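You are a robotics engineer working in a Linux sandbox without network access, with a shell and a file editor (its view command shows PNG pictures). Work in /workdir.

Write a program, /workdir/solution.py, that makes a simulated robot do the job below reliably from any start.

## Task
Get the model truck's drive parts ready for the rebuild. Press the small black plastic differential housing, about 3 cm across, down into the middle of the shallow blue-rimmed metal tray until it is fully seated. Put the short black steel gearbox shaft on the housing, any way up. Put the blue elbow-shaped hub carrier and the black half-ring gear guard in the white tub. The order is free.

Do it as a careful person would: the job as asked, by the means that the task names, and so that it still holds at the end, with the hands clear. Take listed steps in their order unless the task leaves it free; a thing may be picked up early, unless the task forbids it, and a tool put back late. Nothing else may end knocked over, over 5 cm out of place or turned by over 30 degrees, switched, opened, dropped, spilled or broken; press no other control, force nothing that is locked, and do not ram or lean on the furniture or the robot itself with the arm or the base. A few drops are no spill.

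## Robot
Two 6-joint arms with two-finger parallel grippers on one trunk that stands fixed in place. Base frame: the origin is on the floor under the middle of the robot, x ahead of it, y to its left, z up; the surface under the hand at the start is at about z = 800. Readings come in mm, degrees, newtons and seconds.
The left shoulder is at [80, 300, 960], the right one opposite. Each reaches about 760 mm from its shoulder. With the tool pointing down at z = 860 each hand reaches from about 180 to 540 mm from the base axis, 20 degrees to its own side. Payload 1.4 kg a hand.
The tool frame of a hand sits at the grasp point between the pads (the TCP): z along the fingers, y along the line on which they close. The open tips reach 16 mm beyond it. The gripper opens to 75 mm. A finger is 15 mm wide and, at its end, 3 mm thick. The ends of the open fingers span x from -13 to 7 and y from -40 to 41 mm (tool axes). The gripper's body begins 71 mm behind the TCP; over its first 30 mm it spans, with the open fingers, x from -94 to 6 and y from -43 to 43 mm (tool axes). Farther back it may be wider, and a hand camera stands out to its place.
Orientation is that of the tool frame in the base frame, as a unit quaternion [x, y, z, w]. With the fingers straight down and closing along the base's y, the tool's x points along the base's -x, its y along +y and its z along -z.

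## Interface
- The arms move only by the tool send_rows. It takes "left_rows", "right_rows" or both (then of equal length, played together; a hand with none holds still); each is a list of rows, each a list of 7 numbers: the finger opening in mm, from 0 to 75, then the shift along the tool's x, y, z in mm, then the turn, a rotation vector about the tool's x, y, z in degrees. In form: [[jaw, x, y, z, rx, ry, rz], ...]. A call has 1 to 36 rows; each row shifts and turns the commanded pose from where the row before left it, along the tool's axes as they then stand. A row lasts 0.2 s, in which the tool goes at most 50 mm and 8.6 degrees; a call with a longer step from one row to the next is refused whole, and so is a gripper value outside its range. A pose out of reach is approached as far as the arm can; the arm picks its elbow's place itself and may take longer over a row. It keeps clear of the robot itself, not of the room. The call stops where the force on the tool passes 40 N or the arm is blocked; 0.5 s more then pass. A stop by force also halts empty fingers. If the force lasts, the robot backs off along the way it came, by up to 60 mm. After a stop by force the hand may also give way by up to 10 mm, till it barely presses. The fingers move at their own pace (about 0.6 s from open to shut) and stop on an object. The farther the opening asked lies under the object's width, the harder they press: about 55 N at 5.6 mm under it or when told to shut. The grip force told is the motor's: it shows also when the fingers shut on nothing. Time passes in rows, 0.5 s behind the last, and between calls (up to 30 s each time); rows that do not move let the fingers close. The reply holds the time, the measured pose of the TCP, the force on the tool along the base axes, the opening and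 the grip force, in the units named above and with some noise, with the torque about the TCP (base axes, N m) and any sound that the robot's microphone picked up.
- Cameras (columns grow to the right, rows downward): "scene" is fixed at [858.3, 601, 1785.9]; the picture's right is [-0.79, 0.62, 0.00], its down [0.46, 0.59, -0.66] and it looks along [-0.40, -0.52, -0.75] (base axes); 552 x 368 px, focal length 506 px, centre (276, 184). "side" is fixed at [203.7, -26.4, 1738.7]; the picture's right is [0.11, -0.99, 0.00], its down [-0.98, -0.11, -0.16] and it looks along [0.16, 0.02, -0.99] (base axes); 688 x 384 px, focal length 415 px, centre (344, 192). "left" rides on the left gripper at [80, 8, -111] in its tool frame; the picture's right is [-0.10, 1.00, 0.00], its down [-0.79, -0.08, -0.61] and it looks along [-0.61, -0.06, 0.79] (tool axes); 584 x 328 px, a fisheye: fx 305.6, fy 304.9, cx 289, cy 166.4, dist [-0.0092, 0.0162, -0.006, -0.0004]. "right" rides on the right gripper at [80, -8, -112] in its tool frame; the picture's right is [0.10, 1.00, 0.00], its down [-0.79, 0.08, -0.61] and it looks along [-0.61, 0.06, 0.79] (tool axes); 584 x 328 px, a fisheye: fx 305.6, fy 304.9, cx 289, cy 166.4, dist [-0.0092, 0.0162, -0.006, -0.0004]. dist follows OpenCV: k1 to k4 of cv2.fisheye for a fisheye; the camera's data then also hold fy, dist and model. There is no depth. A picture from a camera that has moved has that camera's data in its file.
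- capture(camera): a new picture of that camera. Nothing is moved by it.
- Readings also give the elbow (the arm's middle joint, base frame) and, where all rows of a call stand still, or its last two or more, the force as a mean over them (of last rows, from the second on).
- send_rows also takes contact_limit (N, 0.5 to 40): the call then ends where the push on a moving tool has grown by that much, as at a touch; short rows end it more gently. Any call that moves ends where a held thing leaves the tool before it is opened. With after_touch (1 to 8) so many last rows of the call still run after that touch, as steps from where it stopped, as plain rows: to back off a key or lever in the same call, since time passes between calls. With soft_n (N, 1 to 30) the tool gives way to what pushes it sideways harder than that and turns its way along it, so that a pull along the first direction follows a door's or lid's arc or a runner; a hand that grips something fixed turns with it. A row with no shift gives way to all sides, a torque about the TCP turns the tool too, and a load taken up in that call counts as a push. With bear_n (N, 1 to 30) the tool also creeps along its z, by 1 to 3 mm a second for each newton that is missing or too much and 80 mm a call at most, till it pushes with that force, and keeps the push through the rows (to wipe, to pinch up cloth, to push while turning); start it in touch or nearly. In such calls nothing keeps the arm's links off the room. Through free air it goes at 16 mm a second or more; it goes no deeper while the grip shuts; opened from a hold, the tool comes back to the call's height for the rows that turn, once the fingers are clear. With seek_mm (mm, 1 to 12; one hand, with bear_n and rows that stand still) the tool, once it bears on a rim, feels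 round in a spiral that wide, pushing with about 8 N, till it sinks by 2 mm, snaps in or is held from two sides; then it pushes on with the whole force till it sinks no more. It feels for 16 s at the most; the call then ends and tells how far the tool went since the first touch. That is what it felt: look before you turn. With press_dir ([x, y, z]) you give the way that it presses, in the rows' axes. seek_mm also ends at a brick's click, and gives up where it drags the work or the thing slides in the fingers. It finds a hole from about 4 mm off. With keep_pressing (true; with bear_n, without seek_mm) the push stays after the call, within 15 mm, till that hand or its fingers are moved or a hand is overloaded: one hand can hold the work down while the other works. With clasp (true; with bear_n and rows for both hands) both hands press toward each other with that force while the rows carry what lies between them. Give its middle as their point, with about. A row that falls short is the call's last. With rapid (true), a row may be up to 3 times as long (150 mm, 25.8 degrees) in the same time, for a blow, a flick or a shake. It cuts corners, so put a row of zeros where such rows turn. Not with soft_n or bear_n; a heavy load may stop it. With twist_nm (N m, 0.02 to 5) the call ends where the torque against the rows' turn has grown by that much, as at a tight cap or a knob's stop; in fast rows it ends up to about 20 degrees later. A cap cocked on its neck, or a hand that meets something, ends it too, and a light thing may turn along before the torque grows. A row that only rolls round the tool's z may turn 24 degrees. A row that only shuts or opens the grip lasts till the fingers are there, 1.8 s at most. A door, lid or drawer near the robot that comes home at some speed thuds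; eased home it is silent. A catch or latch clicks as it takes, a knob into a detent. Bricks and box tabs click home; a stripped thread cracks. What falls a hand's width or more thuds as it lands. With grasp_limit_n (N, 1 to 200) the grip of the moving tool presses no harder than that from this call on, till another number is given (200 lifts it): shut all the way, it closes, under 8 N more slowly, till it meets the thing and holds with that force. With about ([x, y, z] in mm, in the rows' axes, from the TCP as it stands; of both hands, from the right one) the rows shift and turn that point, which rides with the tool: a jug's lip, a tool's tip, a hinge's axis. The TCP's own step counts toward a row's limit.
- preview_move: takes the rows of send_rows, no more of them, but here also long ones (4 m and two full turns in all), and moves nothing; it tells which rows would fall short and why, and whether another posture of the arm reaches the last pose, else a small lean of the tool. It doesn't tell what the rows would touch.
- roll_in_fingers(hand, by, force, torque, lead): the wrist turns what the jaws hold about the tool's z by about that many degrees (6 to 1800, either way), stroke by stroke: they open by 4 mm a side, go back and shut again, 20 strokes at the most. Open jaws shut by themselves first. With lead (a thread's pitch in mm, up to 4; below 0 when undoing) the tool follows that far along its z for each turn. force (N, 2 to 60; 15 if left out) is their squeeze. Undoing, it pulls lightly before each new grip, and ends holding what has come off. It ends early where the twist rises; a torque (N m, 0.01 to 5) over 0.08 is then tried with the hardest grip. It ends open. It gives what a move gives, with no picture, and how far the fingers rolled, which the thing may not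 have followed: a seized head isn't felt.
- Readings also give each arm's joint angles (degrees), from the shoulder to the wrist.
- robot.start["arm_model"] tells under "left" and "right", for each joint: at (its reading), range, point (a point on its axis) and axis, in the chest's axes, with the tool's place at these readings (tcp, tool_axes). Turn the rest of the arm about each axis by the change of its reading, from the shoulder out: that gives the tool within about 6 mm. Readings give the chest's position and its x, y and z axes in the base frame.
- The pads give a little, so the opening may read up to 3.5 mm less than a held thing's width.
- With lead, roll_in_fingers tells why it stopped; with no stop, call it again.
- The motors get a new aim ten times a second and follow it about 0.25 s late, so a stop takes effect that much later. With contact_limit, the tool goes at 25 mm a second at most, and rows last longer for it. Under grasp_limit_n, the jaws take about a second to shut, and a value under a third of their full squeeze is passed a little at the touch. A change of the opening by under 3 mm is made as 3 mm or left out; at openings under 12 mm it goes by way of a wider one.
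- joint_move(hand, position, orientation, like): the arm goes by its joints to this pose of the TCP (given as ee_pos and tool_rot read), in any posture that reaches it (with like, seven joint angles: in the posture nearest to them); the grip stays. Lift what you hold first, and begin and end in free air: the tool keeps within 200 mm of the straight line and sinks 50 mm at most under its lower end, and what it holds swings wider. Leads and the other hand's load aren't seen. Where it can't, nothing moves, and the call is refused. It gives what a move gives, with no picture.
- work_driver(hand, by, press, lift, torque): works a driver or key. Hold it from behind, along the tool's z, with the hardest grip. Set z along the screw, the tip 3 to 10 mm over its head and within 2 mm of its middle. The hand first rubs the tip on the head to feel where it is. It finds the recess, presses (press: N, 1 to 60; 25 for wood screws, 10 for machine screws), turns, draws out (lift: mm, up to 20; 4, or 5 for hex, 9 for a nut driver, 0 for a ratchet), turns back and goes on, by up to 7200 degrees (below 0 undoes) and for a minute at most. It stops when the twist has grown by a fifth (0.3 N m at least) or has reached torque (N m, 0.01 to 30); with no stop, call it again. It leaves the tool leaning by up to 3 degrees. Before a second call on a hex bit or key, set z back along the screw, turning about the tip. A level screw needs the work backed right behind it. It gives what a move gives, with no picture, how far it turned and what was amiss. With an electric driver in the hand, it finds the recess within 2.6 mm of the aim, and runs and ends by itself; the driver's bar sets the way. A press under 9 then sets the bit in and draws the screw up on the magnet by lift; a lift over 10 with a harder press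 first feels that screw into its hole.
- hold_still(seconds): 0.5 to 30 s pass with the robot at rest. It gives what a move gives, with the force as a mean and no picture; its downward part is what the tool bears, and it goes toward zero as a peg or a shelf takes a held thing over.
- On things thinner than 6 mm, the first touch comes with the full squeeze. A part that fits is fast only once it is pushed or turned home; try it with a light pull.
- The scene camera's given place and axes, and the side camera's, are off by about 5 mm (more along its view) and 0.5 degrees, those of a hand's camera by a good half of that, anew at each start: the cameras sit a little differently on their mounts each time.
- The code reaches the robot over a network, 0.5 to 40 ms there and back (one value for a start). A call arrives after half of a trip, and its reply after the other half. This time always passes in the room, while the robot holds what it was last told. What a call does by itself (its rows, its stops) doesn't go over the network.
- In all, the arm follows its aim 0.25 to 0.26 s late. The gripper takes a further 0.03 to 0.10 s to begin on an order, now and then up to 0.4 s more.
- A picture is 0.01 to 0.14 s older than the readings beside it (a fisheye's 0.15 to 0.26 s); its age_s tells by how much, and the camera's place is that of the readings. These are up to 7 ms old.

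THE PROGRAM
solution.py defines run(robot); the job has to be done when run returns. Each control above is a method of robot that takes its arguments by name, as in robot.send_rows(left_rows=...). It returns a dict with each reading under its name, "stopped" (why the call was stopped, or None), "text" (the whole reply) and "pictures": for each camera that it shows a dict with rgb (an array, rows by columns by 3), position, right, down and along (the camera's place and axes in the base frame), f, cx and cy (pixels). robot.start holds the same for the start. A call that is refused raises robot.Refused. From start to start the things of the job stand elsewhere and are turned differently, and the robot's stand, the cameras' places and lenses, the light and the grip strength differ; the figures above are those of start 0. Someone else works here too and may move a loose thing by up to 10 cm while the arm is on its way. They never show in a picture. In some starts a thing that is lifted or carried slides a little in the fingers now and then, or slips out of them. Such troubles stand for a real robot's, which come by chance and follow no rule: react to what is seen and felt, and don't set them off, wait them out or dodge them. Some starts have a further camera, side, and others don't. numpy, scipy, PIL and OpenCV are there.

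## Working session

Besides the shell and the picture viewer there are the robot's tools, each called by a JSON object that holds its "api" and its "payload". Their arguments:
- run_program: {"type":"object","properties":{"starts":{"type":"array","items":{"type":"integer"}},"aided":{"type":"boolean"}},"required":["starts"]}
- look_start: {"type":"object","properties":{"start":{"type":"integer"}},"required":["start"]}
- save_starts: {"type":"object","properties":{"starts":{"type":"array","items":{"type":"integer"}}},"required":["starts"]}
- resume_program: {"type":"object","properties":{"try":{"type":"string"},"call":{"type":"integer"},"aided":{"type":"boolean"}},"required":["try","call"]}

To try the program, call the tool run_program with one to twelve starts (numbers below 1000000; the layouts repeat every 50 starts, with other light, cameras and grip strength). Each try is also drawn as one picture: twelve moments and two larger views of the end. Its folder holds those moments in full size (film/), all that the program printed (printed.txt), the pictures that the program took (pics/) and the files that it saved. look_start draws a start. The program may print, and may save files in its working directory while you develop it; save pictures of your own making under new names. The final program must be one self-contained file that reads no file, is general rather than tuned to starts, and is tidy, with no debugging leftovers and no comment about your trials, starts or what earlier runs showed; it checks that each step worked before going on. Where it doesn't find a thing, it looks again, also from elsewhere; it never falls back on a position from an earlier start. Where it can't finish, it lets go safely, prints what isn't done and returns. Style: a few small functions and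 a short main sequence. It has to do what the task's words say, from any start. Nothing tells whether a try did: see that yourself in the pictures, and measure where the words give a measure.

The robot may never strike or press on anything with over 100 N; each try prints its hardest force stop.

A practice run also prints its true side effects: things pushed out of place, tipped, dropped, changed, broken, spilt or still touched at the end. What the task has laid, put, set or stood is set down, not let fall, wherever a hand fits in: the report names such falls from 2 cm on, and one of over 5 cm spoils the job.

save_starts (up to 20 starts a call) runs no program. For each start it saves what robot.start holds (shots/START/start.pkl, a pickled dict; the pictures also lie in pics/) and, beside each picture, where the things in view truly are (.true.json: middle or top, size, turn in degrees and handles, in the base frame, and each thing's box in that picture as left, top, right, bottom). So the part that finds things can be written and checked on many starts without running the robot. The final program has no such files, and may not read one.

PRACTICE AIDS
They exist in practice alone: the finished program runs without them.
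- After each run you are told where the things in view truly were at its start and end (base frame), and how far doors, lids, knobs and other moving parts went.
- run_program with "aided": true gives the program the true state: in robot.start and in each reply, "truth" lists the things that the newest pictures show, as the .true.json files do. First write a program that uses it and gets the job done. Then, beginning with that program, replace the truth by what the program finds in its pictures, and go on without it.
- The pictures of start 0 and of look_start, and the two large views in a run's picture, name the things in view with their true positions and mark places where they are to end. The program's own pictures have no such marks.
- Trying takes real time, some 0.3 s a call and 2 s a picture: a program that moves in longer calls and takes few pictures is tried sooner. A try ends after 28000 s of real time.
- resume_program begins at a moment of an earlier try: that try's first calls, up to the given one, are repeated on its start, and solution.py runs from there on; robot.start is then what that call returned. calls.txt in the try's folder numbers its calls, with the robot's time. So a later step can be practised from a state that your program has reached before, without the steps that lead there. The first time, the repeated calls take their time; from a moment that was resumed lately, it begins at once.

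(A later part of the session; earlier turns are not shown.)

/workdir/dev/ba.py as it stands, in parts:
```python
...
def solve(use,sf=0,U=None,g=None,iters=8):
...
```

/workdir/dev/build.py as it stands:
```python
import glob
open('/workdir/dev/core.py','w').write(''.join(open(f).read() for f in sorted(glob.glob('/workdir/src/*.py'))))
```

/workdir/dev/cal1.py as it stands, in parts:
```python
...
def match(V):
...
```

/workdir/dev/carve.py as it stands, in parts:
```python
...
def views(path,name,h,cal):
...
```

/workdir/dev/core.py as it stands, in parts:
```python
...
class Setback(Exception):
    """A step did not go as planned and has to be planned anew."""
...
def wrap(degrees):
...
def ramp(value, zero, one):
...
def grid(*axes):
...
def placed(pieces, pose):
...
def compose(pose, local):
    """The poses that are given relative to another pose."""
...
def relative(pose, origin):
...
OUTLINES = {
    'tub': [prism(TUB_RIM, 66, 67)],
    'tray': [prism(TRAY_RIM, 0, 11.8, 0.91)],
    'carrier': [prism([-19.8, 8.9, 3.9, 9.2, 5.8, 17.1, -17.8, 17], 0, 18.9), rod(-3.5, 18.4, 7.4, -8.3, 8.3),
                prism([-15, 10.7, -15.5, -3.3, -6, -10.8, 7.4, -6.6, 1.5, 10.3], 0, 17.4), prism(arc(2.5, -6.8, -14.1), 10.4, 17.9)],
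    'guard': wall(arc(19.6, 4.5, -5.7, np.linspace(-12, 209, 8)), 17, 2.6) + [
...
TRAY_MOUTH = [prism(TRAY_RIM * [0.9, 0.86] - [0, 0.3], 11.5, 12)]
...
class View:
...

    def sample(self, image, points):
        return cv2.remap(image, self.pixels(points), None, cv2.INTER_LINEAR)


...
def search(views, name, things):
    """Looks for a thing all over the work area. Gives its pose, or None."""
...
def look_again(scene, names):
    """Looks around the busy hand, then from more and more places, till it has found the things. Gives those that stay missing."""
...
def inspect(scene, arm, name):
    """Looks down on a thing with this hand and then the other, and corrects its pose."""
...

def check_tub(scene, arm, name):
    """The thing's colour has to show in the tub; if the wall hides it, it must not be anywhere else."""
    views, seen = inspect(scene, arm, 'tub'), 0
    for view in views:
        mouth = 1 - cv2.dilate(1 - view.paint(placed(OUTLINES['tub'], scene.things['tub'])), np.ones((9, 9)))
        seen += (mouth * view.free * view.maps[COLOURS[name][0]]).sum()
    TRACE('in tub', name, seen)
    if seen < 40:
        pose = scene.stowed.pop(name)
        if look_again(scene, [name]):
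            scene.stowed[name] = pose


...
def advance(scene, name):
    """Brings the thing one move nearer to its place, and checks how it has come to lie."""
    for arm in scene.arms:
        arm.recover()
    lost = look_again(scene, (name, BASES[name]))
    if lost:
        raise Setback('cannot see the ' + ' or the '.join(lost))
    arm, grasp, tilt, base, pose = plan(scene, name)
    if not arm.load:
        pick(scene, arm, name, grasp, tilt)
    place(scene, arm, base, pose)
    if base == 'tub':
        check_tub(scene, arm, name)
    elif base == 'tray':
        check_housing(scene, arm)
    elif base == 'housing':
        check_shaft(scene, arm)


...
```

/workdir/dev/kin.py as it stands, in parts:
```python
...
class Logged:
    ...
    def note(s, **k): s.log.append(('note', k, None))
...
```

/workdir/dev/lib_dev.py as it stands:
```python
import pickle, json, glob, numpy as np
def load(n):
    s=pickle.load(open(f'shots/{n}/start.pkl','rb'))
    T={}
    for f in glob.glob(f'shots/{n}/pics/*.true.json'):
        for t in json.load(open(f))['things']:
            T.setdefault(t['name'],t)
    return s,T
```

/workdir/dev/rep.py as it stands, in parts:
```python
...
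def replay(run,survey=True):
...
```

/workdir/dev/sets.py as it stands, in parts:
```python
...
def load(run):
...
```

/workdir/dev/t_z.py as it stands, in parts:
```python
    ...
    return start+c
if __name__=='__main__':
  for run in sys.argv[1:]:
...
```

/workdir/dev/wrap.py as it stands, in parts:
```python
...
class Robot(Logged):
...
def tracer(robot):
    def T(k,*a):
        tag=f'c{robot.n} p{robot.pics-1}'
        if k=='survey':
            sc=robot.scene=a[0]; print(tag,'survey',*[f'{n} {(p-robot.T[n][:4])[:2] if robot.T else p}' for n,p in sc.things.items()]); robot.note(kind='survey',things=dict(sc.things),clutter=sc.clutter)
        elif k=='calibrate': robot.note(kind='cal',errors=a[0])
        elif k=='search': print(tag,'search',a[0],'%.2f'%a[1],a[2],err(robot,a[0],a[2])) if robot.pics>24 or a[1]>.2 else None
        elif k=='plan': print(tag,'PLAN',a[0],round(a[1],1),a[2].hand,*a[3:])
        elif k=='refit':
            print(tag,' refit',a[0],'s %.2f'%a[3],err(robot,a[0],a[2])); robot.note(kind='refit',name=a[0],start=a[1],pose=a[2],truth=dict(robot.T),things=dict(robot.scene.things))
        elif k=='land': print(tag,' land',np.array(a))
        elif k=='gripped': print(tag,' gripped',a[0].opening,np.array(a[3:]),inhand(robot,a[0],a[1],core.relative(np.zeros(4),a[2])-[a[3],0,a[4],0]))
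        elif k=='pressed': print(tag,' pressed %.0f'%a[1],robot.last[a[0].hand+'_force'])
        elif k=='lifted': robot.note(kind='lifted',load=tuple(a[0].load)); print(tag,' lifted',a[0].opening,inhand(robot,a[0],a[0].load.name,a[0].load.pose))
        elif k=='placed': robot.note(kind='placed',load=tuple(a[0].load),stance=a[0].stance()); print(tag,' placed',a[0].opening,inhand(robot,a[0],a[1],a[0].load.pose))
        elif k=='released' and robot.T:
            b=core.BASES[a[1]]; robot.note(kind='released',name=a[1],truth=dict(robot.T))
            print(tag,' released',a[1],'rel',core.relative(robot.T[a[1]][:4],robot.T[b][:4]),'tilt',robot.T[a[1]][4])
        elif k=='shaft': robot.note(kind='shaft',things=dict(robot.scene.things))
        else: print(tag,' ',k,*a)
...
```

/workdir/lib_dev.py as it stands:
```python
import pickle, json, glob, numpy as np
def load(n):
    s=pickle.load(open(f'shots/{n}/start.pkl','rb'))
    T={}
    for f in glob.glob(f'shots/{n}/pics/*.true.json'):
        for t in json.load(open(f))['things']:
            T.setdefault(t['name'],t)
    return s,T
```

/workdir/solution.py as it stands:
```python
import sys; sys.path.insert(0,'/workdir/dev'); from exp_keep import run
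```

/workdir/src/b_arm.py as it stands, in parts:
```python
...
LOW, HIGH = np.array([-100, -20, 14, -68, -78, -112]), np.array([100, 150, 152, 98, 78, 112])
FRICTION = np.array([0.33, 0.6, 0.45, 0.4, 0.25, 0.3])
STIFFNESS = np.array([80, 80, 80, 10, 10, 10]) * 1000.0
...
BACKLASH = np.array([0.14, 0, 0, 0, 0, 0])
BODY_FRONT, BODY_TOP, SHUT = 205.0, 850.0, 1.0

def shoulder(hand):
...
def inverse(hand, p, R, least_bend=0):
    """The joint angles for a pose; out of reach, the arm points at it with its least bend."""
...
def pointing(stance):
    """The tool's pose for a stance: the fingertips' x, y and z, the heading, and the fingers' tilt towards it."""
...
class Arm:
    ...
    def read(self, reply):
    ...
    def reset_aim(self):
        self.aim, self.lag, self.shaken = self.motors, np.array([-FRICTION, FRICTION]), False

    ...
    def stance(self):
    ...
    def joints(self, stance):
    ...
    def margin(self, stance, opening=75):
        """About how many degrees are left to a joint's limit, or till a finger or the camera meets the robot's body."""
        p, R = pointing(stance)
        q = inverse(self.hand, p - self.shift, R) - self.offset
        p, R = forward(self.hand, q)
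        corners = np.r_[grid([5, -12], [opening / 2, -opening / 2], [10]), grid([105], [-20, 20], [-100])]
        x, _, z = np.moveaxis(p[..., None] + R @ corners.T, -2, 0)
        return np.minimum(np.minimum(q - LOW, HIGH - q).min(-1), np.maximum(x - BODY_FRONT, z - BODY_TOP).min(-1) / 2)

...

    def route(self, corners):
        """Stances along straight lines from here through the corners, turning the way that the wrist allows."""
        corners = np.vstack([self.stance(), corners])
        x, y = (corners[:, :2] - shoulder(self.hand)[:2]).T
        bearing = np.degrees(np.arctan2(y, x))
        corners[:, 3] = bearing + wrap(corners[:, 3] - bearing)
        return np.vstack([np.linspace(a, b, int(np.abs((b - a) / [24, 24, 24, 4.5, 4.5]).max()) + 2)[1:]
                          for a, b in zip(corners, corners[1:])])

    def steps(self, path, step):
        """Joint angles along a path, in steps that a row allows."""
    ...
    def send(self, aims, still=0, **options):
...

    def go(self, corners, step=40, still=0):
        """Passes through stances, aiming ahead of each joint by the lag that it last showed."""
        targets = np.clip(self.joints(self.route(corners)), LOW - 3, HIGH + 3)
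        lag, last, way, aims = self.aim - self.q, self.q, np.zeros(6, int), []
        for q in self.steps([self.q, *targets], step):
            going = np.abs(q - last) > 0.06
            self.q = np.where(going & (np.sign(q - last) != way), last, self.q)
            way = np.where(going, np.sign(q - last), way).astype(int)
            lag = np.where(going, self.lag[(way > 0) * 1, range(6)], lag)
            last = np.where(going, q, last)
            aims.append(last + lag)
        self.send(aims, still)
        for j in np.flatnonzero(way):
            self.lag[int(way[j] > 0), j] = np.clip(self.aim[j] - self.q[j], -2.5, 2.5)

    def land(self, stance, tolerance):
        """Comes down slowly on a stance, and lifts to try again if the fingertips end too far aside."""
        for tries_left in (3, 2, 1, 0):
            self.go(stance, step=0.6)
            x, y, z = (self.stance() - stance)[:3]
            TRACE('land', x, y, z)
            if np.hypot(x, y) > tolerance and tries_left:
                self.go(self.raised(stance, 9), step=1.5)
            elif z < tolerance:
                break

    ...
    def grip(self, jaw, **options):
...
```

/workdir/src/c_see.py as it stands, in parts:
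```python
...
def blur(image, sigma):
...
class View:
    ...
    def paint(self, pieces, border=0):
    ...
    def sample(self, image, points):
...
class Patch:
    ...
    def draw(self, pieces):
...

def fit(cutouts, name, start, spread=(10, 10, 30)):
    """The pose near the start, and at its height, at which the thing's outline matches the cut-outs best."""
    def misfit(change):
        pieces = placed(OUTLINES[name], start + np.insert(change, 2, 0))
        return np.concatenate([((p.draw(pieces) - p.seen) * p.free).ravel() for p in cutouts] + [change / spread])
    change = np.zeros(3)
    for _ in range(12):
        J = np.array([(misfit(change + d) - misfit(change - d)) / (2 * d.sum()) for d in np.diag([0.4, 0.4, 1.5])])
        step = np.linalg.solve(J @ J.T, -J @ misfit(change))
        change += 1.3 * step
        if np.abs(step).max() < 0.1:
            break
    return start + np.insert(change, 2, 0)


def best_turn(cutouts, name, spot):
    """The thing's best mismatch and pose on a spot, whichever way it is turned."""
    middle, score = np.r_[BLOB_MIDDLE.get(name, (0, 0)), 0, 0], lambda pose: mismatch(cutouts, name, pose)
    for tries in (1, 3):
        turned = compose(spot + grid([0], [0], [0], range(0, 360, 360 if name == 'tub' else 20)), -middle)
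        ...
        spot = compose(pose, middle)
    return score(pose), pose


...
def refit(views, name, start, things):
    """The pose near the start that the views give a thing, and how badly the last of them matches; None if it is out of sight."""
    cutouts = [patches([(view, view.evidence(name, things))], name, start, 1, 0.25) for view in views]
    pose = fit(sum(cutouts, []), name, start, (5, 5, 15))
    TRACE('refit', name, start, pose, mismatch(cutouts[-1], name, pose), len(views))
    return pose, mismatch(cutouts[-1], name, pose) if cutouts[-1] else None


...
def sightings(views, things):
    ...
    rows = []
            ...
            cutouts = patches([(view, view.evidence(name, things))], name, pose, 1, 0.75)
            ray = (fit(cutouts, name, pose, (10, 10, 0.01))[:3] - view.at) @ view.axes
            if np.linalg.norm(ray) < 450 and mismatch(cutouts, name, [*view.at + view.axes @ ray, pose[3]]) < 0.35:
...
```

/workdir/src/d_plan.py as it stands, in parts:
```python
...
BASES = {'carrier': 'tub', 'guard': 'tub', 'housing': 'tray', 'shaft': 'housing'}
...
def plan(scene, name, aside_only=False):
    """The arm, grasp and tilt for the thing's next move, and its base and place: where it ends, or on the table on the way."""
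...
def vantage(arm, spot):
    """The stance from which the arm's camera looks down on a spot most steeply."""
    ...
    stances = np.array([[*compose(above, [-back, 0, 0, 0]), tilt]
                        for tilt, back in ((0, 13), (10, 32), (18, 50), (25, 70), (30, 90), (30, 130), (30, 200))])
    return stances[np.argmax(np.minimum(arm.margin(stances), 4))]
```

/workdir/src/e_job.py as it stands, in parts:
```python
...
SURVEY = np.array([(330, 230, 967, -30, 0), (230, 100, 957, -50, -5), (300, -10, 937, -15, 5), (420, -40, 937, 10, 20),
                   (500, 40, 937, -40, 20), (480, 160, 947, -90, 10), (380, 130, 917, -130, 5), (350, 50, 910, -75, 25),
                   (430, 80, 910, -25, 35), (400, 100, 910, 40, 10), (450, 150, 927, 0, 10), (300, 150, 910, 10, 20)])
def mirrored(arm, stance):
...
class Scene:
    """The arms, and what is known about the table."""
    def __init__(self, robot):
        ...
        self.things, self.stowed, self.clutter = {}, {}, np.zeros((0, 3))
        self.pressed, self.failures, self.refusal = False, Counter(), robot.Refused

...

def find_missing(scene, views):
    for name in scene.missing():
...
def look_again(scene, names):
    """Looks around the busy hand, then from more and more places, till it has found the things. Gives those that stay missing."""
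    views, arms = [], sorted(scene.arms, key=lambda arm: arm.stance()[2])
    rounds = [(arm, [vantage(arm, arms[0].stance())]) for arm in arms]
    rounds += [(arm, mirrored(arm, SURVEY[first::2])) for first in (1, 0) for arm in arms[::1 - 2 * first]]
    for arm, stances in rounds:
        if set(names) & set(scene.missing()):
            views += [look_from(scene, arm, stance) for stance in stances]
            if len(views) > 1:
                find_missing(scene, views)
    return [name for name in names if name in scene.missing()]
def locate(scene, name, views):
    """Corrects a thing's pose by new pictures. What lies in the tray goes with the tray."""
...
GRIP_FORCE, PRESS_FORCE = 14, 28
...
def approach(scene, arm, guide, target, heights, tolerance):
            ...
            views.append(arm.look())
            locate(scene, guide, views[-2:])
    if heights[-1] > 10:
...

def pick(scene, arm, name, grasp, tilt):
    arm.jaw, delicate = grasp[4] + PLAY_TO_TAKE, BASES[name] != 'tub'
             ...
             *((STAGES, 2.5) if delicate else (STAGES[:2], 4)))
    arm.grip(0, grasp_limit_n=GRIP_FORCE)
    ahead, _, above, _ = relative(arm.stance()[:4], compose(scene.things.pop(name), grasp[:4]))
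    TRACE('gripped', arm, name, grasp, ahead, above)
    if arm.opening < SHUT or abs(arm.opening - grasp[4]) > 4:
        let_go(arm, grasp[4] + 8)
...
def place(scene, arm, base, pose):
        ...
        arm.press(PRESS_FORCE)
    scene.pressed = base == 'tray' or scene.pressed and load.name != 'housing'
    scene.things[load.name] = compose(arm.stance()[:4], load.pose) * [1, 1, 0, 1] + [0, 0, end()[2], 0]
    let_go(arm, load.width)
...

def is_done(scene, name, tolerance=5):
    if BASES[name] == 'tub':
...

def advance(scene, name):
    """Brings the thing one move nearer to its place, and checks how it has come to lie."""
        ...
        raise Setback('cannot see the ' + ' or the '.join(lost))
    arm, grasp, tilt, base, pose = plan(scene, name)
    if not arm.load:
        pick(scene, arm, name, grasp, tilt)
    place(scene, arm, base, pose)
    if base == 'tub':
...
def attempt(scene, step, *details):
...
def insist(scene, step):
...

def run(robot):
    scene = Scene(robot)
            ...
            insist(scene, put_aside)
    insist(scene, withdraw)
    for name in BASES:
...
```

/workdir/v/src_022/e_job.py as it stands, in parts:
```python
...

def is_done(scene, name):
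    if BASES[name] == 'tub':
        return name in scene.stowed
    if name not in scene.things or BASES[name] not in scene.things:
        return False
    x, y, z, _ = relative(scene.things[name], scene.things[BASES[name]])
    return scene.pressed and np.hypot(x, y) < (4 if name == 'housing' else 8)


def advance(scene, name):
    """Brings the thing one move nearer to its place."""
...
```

```bash
cd /workdir && cp -r src v/src_030 && python - <<'E'
import re
def sub(f,a,b):
    s=open(f).read(); assert s.count(a)==1,(f,a,s.count(a)); open(f,'w').write(s.replace(a,b))
def between(f,a,b,new):
    s=open(f).read(); i=s.index(a); j=s.index(b,i); open(f,'w').write(s[:i]+new+s[j:])
B='src/b_arm.py'
sub(B,"FRICTION = np.array([0.33, 0.6, 0.45, 0.4, 0.25, 0.3])","FRICTION = np.array([0.3, 0.6, 0.35, 0.3, 0.25, 0.25])")
sub(B,"BODY_FRONT, BODY_TOP, SHUT = 205.0, 850.0, 1.0","BODY_FRONT, BODY_TOP, SHOULDER_RADIUS, SHUT = 186.0, 855.0, 85.0, 1.0")
sub(B,"self.aim, self.lag, self.shaken = self.motors, np.array([-FRICTION, FRICTION]), False","self.aim, self.bias, self.shaken = self.motors, np.zeros(6), False")
between(B,"        corners = np.r_[grid([5, -12]","    def route(",'''        half = opening / 2 + 2
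        corners = [(x, side * y, z) for x, y, z in ((4, half, 14), (-41, half, -32), (105, 20, -100)) for side in (1, -1)]
        x, y, z = np.moveaxis(p[..., None] + R @ np.transpose(corners), -2, 0)
        room = np.minimum(np.maximum(x - BODY_FRONT, z - BODY_TOP), np.hypot(x - 60, np.abs(y) - 300) - SHOULDER_RADIUS)
        return np.minimum(np.minimum(q - LOW, HIGH - q).min(-1), room.min(-1) / 2)

    def raised(self, stance, height):
        """A stance above another; a stretched arm draws it in towards the shoulder, so as to stretch no further."""
        q = inverse(self.hand, *pointing(stance - [*self.shift, 0, 0]))
        lift, bend, inward = q[..., 1:2], q[..., 2:3], shoulder(self.hand)[:2] - stance[..., :2]
        pull = ramp(bend, 65, 35) * height * (np.sin(np.radians(lift - bend / 2)) + height / 1000)
        above = stance + [0.0, 0, height, 0, 0]
        above[..., :2] += pull * inward / np.linalg.norm(inward, axis=-1, keepdims=True)
        return above

    def wobble(self):
        """How far the hand may jump up or down at any new order: the straighter the arm, the more."""
        return 9 * ramp(self.q[2], 55, 25)

''')
between(B,"    def go(self","    def land(",'''    def go(self, corners, step=40, still=0):
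        """Passes through stances, aiming ahead of each joint by its friction and by the bias that it has shown."""
        targets = np.clip(self.joints(self.route(corners)), LOW - 3, HIGH + 3)
        last, way, aims = self.q, np.zeros(6), [self.aim]
        for q in self.steps([self.q, *targets], step):
            going = np.abs(q - last) > 0.06
            self.q = np.where(going & (np.sign(q - last) != way), last, self.q)
            way, last = np.where(going, np.sign(q - last), way), np.where(going, q, last)
            aims.append(np.where(going, q + way * FRICTION + self.bias, aims[-1]))
        self.send(aims[1:], still)
        self.bias = np.clip(self.bias + 0.5 * (last - self.q) * np.abs(way), -2, 2)

''')
sub(B,"for tries_left in (3, 2, 1, 0):\n            self.go(stance, step=0.6)","for tries_left in (4, 3, 2, 1, 0):\n            self.go(stance, step=1, still=1)")
C='src/c_see.py'
between(C,"def fit(cutouts","def best_turn",'''def fit(cutouts, name, start, spread=(10, 10, 0.01, 30)):
    """The pose at which the thing's outline matches the cut-outs best; spread tells how freely it may leave the start."""
    def misfit(change):
        pieces = placed(OUTLINES[name], start + change)
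        return np.concatenate([((p.draw(pieces) - p.seen) * p.free).ravel() for p in cutouts] + [change / spread])
    change = np.zeros(4)
    for _ in range(12):
        J = np.array([(misfit(change + d) - misfit(change - d)) / (2 * d.sum()) for d in np.diag([0.4, 0.4, 0.4, 1.5])])
        step = np.linalg.solve(J @ J.T, -J @ misfit(change))
        change += 1.3 * step
        if np.abs(step).max() < 0.1:
            break
    return start + change


''')
sub(C,"    pose = fit(sum(cutouts, []), name, start, (5, 5, 15))","    one_hand = len({view.hand for view in views}) == 1\n    pose = fit(sum(cutouts, []), name, start, (5, 5, 0.4 if one_hand and name != 'tub' else 0.01, 15))")
sub(C,'''    """The pose near the start that the views give a thing, and how badly the last of them matches; None if it is out of sight."""''','''    """The pose near the start that the views give a thing, and how badly the last of them matches; None if it is out of sight.

    One hand's views also give the height at which that hand will find the thing.
    """''')
sub(C,"(10, 10, 0.01))[:3]","(10, 10, 0.01, 0.01))[:3]")
D='src/d_plan.py'
sub(D,"return stances[np.argmax(np.minimum(arm.margin(stances), 4))]","return stances[np.argmax(np.minimum(arm.margin(stances), 10))]")
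sub(D,"((0, 13), (10, 32), (18, 50), (25, 70), (30, 90), (30, 130), (30, 200))","((0, 13), (10, 32), (18, 50), (25, 70), (30, 90), (30, 120), (30, 150), (30, 200))")
J='src/e_job.py'
sub(J,"self.pressed, self.failures, self.refusal = False, Counter(), robot.Refused","self.seatings, self.failures, self.refusal = 0, Counter(), robot.Refused")
between(J,"    views, arms = [], sorted(","    for arm, stances in rounds:",'''    views, arms = [], sorted(scene.arms, key=lambda arm: arm.stance()[2])
    rounds = [(arm, [vantage(arm, arms[0].stance()[:2] + [0, side]) for side in (-35, 35)]) for arm in arms]
    rounds += [(arm, mirrored(arm, SURVEY[first::2])) for first in (1, 0) for arm in arms[::1 - 2 * first]]
''')
sub(J,"            if len(views) > 1:\n                find_missing(scene, views)","            find_missing(scene, views)")
sub(J,"locate(scene, guide, views[-2:])","locate(scene, guide, views)")
sub(J,"    arm.grip(0, grasp_limit_n=GRIP_FORCE)\n","    if arm.wobble():\n        arm.go(arm.stance() - [0, 0, arm.wobble(), 0, 0], step=3)\n    arm.grip(0, grasp_limit_n=GRIP_FORCE)\n")
sub(J,"if arm.opening < SHUT or abs(arm.opening - grasp[4]) > 4:","if arm.opening < SHUT or abs(arm.opening - grasp[4]) > 4 or above > (3 if delicate else 4):")
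sub(J,"    scene.pressed = base == 'tray' or scene.pressed and load.name != 'housing'\n","        scene.seatings += 1\n")
between(J,"def is_done(","def advance(",'''def is_done(scene, name):
    if BASES[name] == 'tub':
        return name in scene.stowed
    if name not in scene.things or BASES[name] not in scene.things:
        return False
    x, y, z, _ = relative(scene.things[name], scene.things[BASES[name]])
    return scene.seatings and np.hypot(x, y) < 3 + min(scene.seatings, 4) if name == 'housing' else z > 7


''')
sub(J,'''    arm, grasp, tilt, base, pose = plan(scene, name)
    if not arm.load:
        pick(scene, arm, name, grasp, tilt)
    place''','''    if not any(arm.load for arm in scene.arms):
        pick(scene, name, *plan(scene, name)[:3])
    arm, _, _, base, pose = plan(scene, name)
    place''')
sub(J,"def pick(scene, arm, name, grasp, tilt):","def pick(scene, name, arm, grasp, tilt):")
between(J,"def run(robot):","    insist(scene, withdraw)",'''def work_on(scene, name):
    for _ in range(4):
        if not is_done(scene, name) and (name != 'shaft' or is_done(scene, 'housing')):
            attempt(scene, advance, name)
    insist(scene, put_aside)


def run(robot):
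    scene = Scene(robot)
    if insist(scene, survey):
        for name in 2 * ('guard', 'carrier', 'housing', 'shaft'):
            work_on(scene, name)
''')
E
cat > dev/t_collar.py <<'E'
from rep import *
from PIL import Image
def glints(v,tray):
    light,blue=v.maps['light'],v.maps['blue']; floor=np.median(light[v.paint(placed(TRAY_MOUTH,tray))>0])
    m=ramp(light/floor,1.2,1.7)*(1-blue)*cv2.erode(v.paint(placed(OUTLINES['tray'],tray)),np.ones((3,3)))
    return blur(m,2*v.picture['f']/np.linalg.norm(v.at-tray[:3]))
if __name__=='__main__':
  for run in sys.argv[1:]:
    arms,V,N=replay(run); i,k=[(i,k) for i,k in N if k['kind']=='shaft'][-1]; j=[i for i,k in N if k['kind']=='refit' and k['name']=='housing' and 'tray' in k['things'] and np.hypot(*(k['pose']-k['things']['tray'])[:2])<15][-1]
    g=grid(range(-18,3),range(-4,5),range(16,24),[0]); spots=compose(k['things']['housing'],g)[None,:,:3]; o=run
    for n in (j,i):
        s=np.array([v.sample(glints(v,k['things']['tray']),spots)[0] for v in V[n-1:n+1]]); m=s.min(0); o+=f'  | {m.max():.2f} at {g[m.argmax(),:3]} each {s.max(1).round(2).tolist()}'
    print(o,relative(V[i].T['shaft'][:4],V[i].T['housing'][:4]))
E
cd dev && python t_collar.py 030_start3 030_start4 030_start6 030_start7 030_start8 030_start10 027_start0 027_start1 | sed -E 's/([0-9]\.[0-9]{2})[0-9]+/\1/g'
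```

```text
030_start3  | 0.30 at [-14.   3.  17.] each [0.40, 0.31]  | 0.66 at [-7. -3. 19.] each [0.66, 0.76] [   5.1   -0.8   10.  -180. ]
030_start4  | 0.07 at [-13.  -3.  22.] each [0.31, 0.37]  | 0.61 at [-9.  2. 16.] each [0.66, 0.68] [ -3.   -1.1   9.  179. ]
030_start6  | 0.21 at [-7.  4. 23.] each [0.28, 0.27]  | 0.62 at [-5.  0. 20.] each [0.62, 0.85] [   6.4   -0.2   10.  -175. ]
030_start7  | 0.18 at [-11.  -1.  23.] each [0.31, 0.62]  | 0.69 at [-6. -1. 18.] each [0.74, 0.72] [   3.6   -0.2   11.  -178. ]
030_start8  | 0.05 at [ 2.  4. 23.] each [0.20, 0.25]  | 0.74 at [-13.  -1.  17.] each [0.75, 0.75] [  -3.    -1.4    9.  -176. ]
030_start10  | 0.13 at [ 2.  4. 16.] each [0.57, 0.28]  | 0.69 at [-7.  0. 20.] each [0.68, 0.72] [   2.4    0.8   13.  -177. ]
027_start0  | 0.22 at [ 2.  1. 17.] each [0.21, 0.52]  | 0.66 at [-6. -1. 20.] each [0.68, 0.75] [   5.1    0.1   10.  -176. ]
027_start1  | 0.25 at [-9. -1. 20.] each [0.25, 0.31]  | 0.58 at [-7. -2. 20.] each [0.58, 0.81] [   5.1    1.    13.  -180. ]
```

```bash
cd /workdir && cat > dev/ed.py <<'E'
def sub(f,a,b):
    s=open(f).read(); assert s.count(a)==1,(f,a,s.count(a)); open(f,'w').write(s.replace(a,b))
def between(f,a,b,new):
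    s=open(f).read(); i=s.index(a); j=s.index(b,i); open(f,'w').write(s[:i]+new+s[j:])
A,B,C,D,J=['/workdir/src/'+n+'.py' for n in('a_base','b_arm','c_see','d_plan','e_job')]
E
cd dev && python - <<'E'
from ed import *
sub(C,"    def sample(self, image, points):",'''    def glints(self, tray):
        """Where something in the tray is much brighter than its floor."""
        light = self.maps['light'] / np.median(self.maps['light'][self.paint(placed(TRAY_MOUTH, tray)) > 0])
        inside = cv2.erode(self.paint(placed(OUTLINES['tray'], tray)), np.ones((3, 3))) * (1 - self.maps['blue'])
        return blur(ramp(light, 1.2, 1.7) * inside, 2 * self.picture['f'] / np.linalg.norm(self.at - tray[:3]))

    def sample(self, image, points):''')
between(J,"def check_tub(","def is_done(",'''def shows_in_tub(scene, arm, name):
    views, seen = inspect(scene, arm, 'tub'), 0
    for view in views:
        mouth = cv2.erode(view.paint(placed(OUTLINES['tub'], scene.things['tub'])), np.ones((9, 9)))
        seen += (mouth * view.free * view.maps[COLOURS[name][0]]).sum()
    TRACE('in tub', name, seen)
    return seen > 40


def check_tub(scene, arm, name):
    """The thing's colour has to show in the tub; if the wall hides it, it must not be anywhere else."""
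    if not shows_in_tub(scene, arm, name):
        pose = scene.stowed.pop(name)
        if look_again(scene, [name]):
            scene.stowed[name] = pose


def check_housing(scene, arm):
    locate(scene, 'housing', inspect(scene, arm, 'tray'))


def check_shaft(scene, arm):
    """The shaft's bright collar has to show on top of the housing to both hands."""
    views = inspect(scene, arm, 'tray')
    spots = compose(scene.things['housing'], grid(range(-17, 1), range(-4, 5), range(16, 23), [0]))[None, :, :3]
    glint = np.min([view.sample(view.glints(scene.things['tray']), spots) for view in views], 0).max()
    TRACE('shaft', glint)
    if glint < 0.42:
        del scene.things['shaft']
        raise Setback('the shaft does not lie on the housing')


''')
sub(J,'''    if lost:
        raise Setback('cannot''','''    if lost == [name] and BASES[name] == 'tub' and shows_in_tub(scene, scene.arms[0], name):
        scene.stowed[name] = np.array([0, 0, TUB_FLOOR, 0])
        return
    if lost:
        raise Setback('cannot''')
sub('/workdir/dev/wrap.py',"elif k=='shaft': robot.note(kind='shaft',things=dict(robot.scene.things))","elif k=='shaft': robot.note(kind='shaft',things=dict(robot.scene.things)); print(tag,' glint %.2f'%a[0])")
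sub('/workdir/dev/wrap.py',"print(tag,' gripped',a[0].opening","print(tag,' gripped b%.0f'%a[0].q[2],a[0].opening")
sub('/workdir/dev/wrap.py',"print(tag,' placed',a[0].opening","print(tag,' placed b%.0f'%a[0].q[2],a[0].opening")
E
cd /workdir; echo "import sys; sys.path.insert(0,'/workdir/dev'); from wrap import run" > solution.py; cat dev/t_plan.py; python -c "import sys; sys.path.insert(0,'dev'); import wrap"; cat > dev/sum.py <<'E'
import sys,glob,re
for d in sorted(sum([glob.glob(f'/workdir/runs/{a}*') for a in sys.argv[1:]],[])):
    print('==',d.split('/')[-1]); out=''
    for l in open(d+'/trace.txt'):
        l=re.sub(r'\s+',' ',l).strip().replace('[ ','[').replace(' ]',']').replace('. ',' ').replace('.]',']'); m=re.match(r'(c\d+) p\d+ (.*)',l)
        if not m:
            if 'is in its place' not in l: out+='\n  * '+(l[:110] if l.startswith('!') else l[:200])
            continue
        c,l=m.groups(); w=l.split()
        if w[0]=='refit':
            if float(w[3])>.45: out+=f' | BAD {c} {l}'
        elif w[0]=='land': out+=' L'
        elif w[0]=='PLAN': t=re.search(r'\] (\d+) (\w+) \[(.*)\]',l); out+=f'\n {c} {w[1]} {w[2]} {w[3][0]} t{t[1]} {t[2]}'+(' z'+t[3].split()[2] if t[2]=='tub' else '') if t else '\n '+l
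        elif w[0] in('survey','lifted'): pass
        elif w[0]=='pressed': out+=' press '+w[1]
        else: out+=' | '+l.replace('gripped','G').replace('placed','P').replace('released ','').replace(' tilt ',' t')
    print(out.strip('\n'))
E
```

```text
import sys; sys.path.insert(0,'/workdir/dev')
from rep import *
from lib_dev import load
import json,glob
def tr(k,*a):
    if k=='plan': P.append(a)
core.TRACE=tr; P=[]
order=sys.argv[2].split(',') if len(sys.argv)>2 else ('guard','carrier','housing','shaft')
for n in eval(sys.argv[1]):
    st,_=load(n); r=R(); r.start=st
    T={k:v[:4] for k,v in truth({'truth':[t for f in glob.glob(f'shots/{n}/pics/*.true.json') for t in json.load(open(f))['things']]}).items()}
    if len(T)<6: print(n,'missing',set(OUTLINES)-set(T)); continue
    sc=Scene(r); sc.things=T; s=f'{n:2d} '; t0=time.time()
    for name in order:
        s+='|'+name[:2]
        for i in range(3):
            try: arm,g,t,base,pl=plan(sc,name)
            except Setback: s+=' FAIL'; break
            s+=' %s%d c%.0f'%(arm.hand[0],t,P[-1][1])
            if base is None: T[name]=pl; continue
            if base=='tub':
                gap=clearance(stances_for(compose(T['tub'],pl),g,t),g[4]+7,sc.obstacles(name))[0]
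                sc.stowed[name]=pl*[1,1,0,1]+[0,0,4,0]; del T[name]; s+=' z%d g%.0f w%d'%(pl[2]-4,gap,g[4])
            else: T[name]=compose(T[base],pl)
            break
    print(s,'%.0fs'%(time.time()-t0),flush=True)
```

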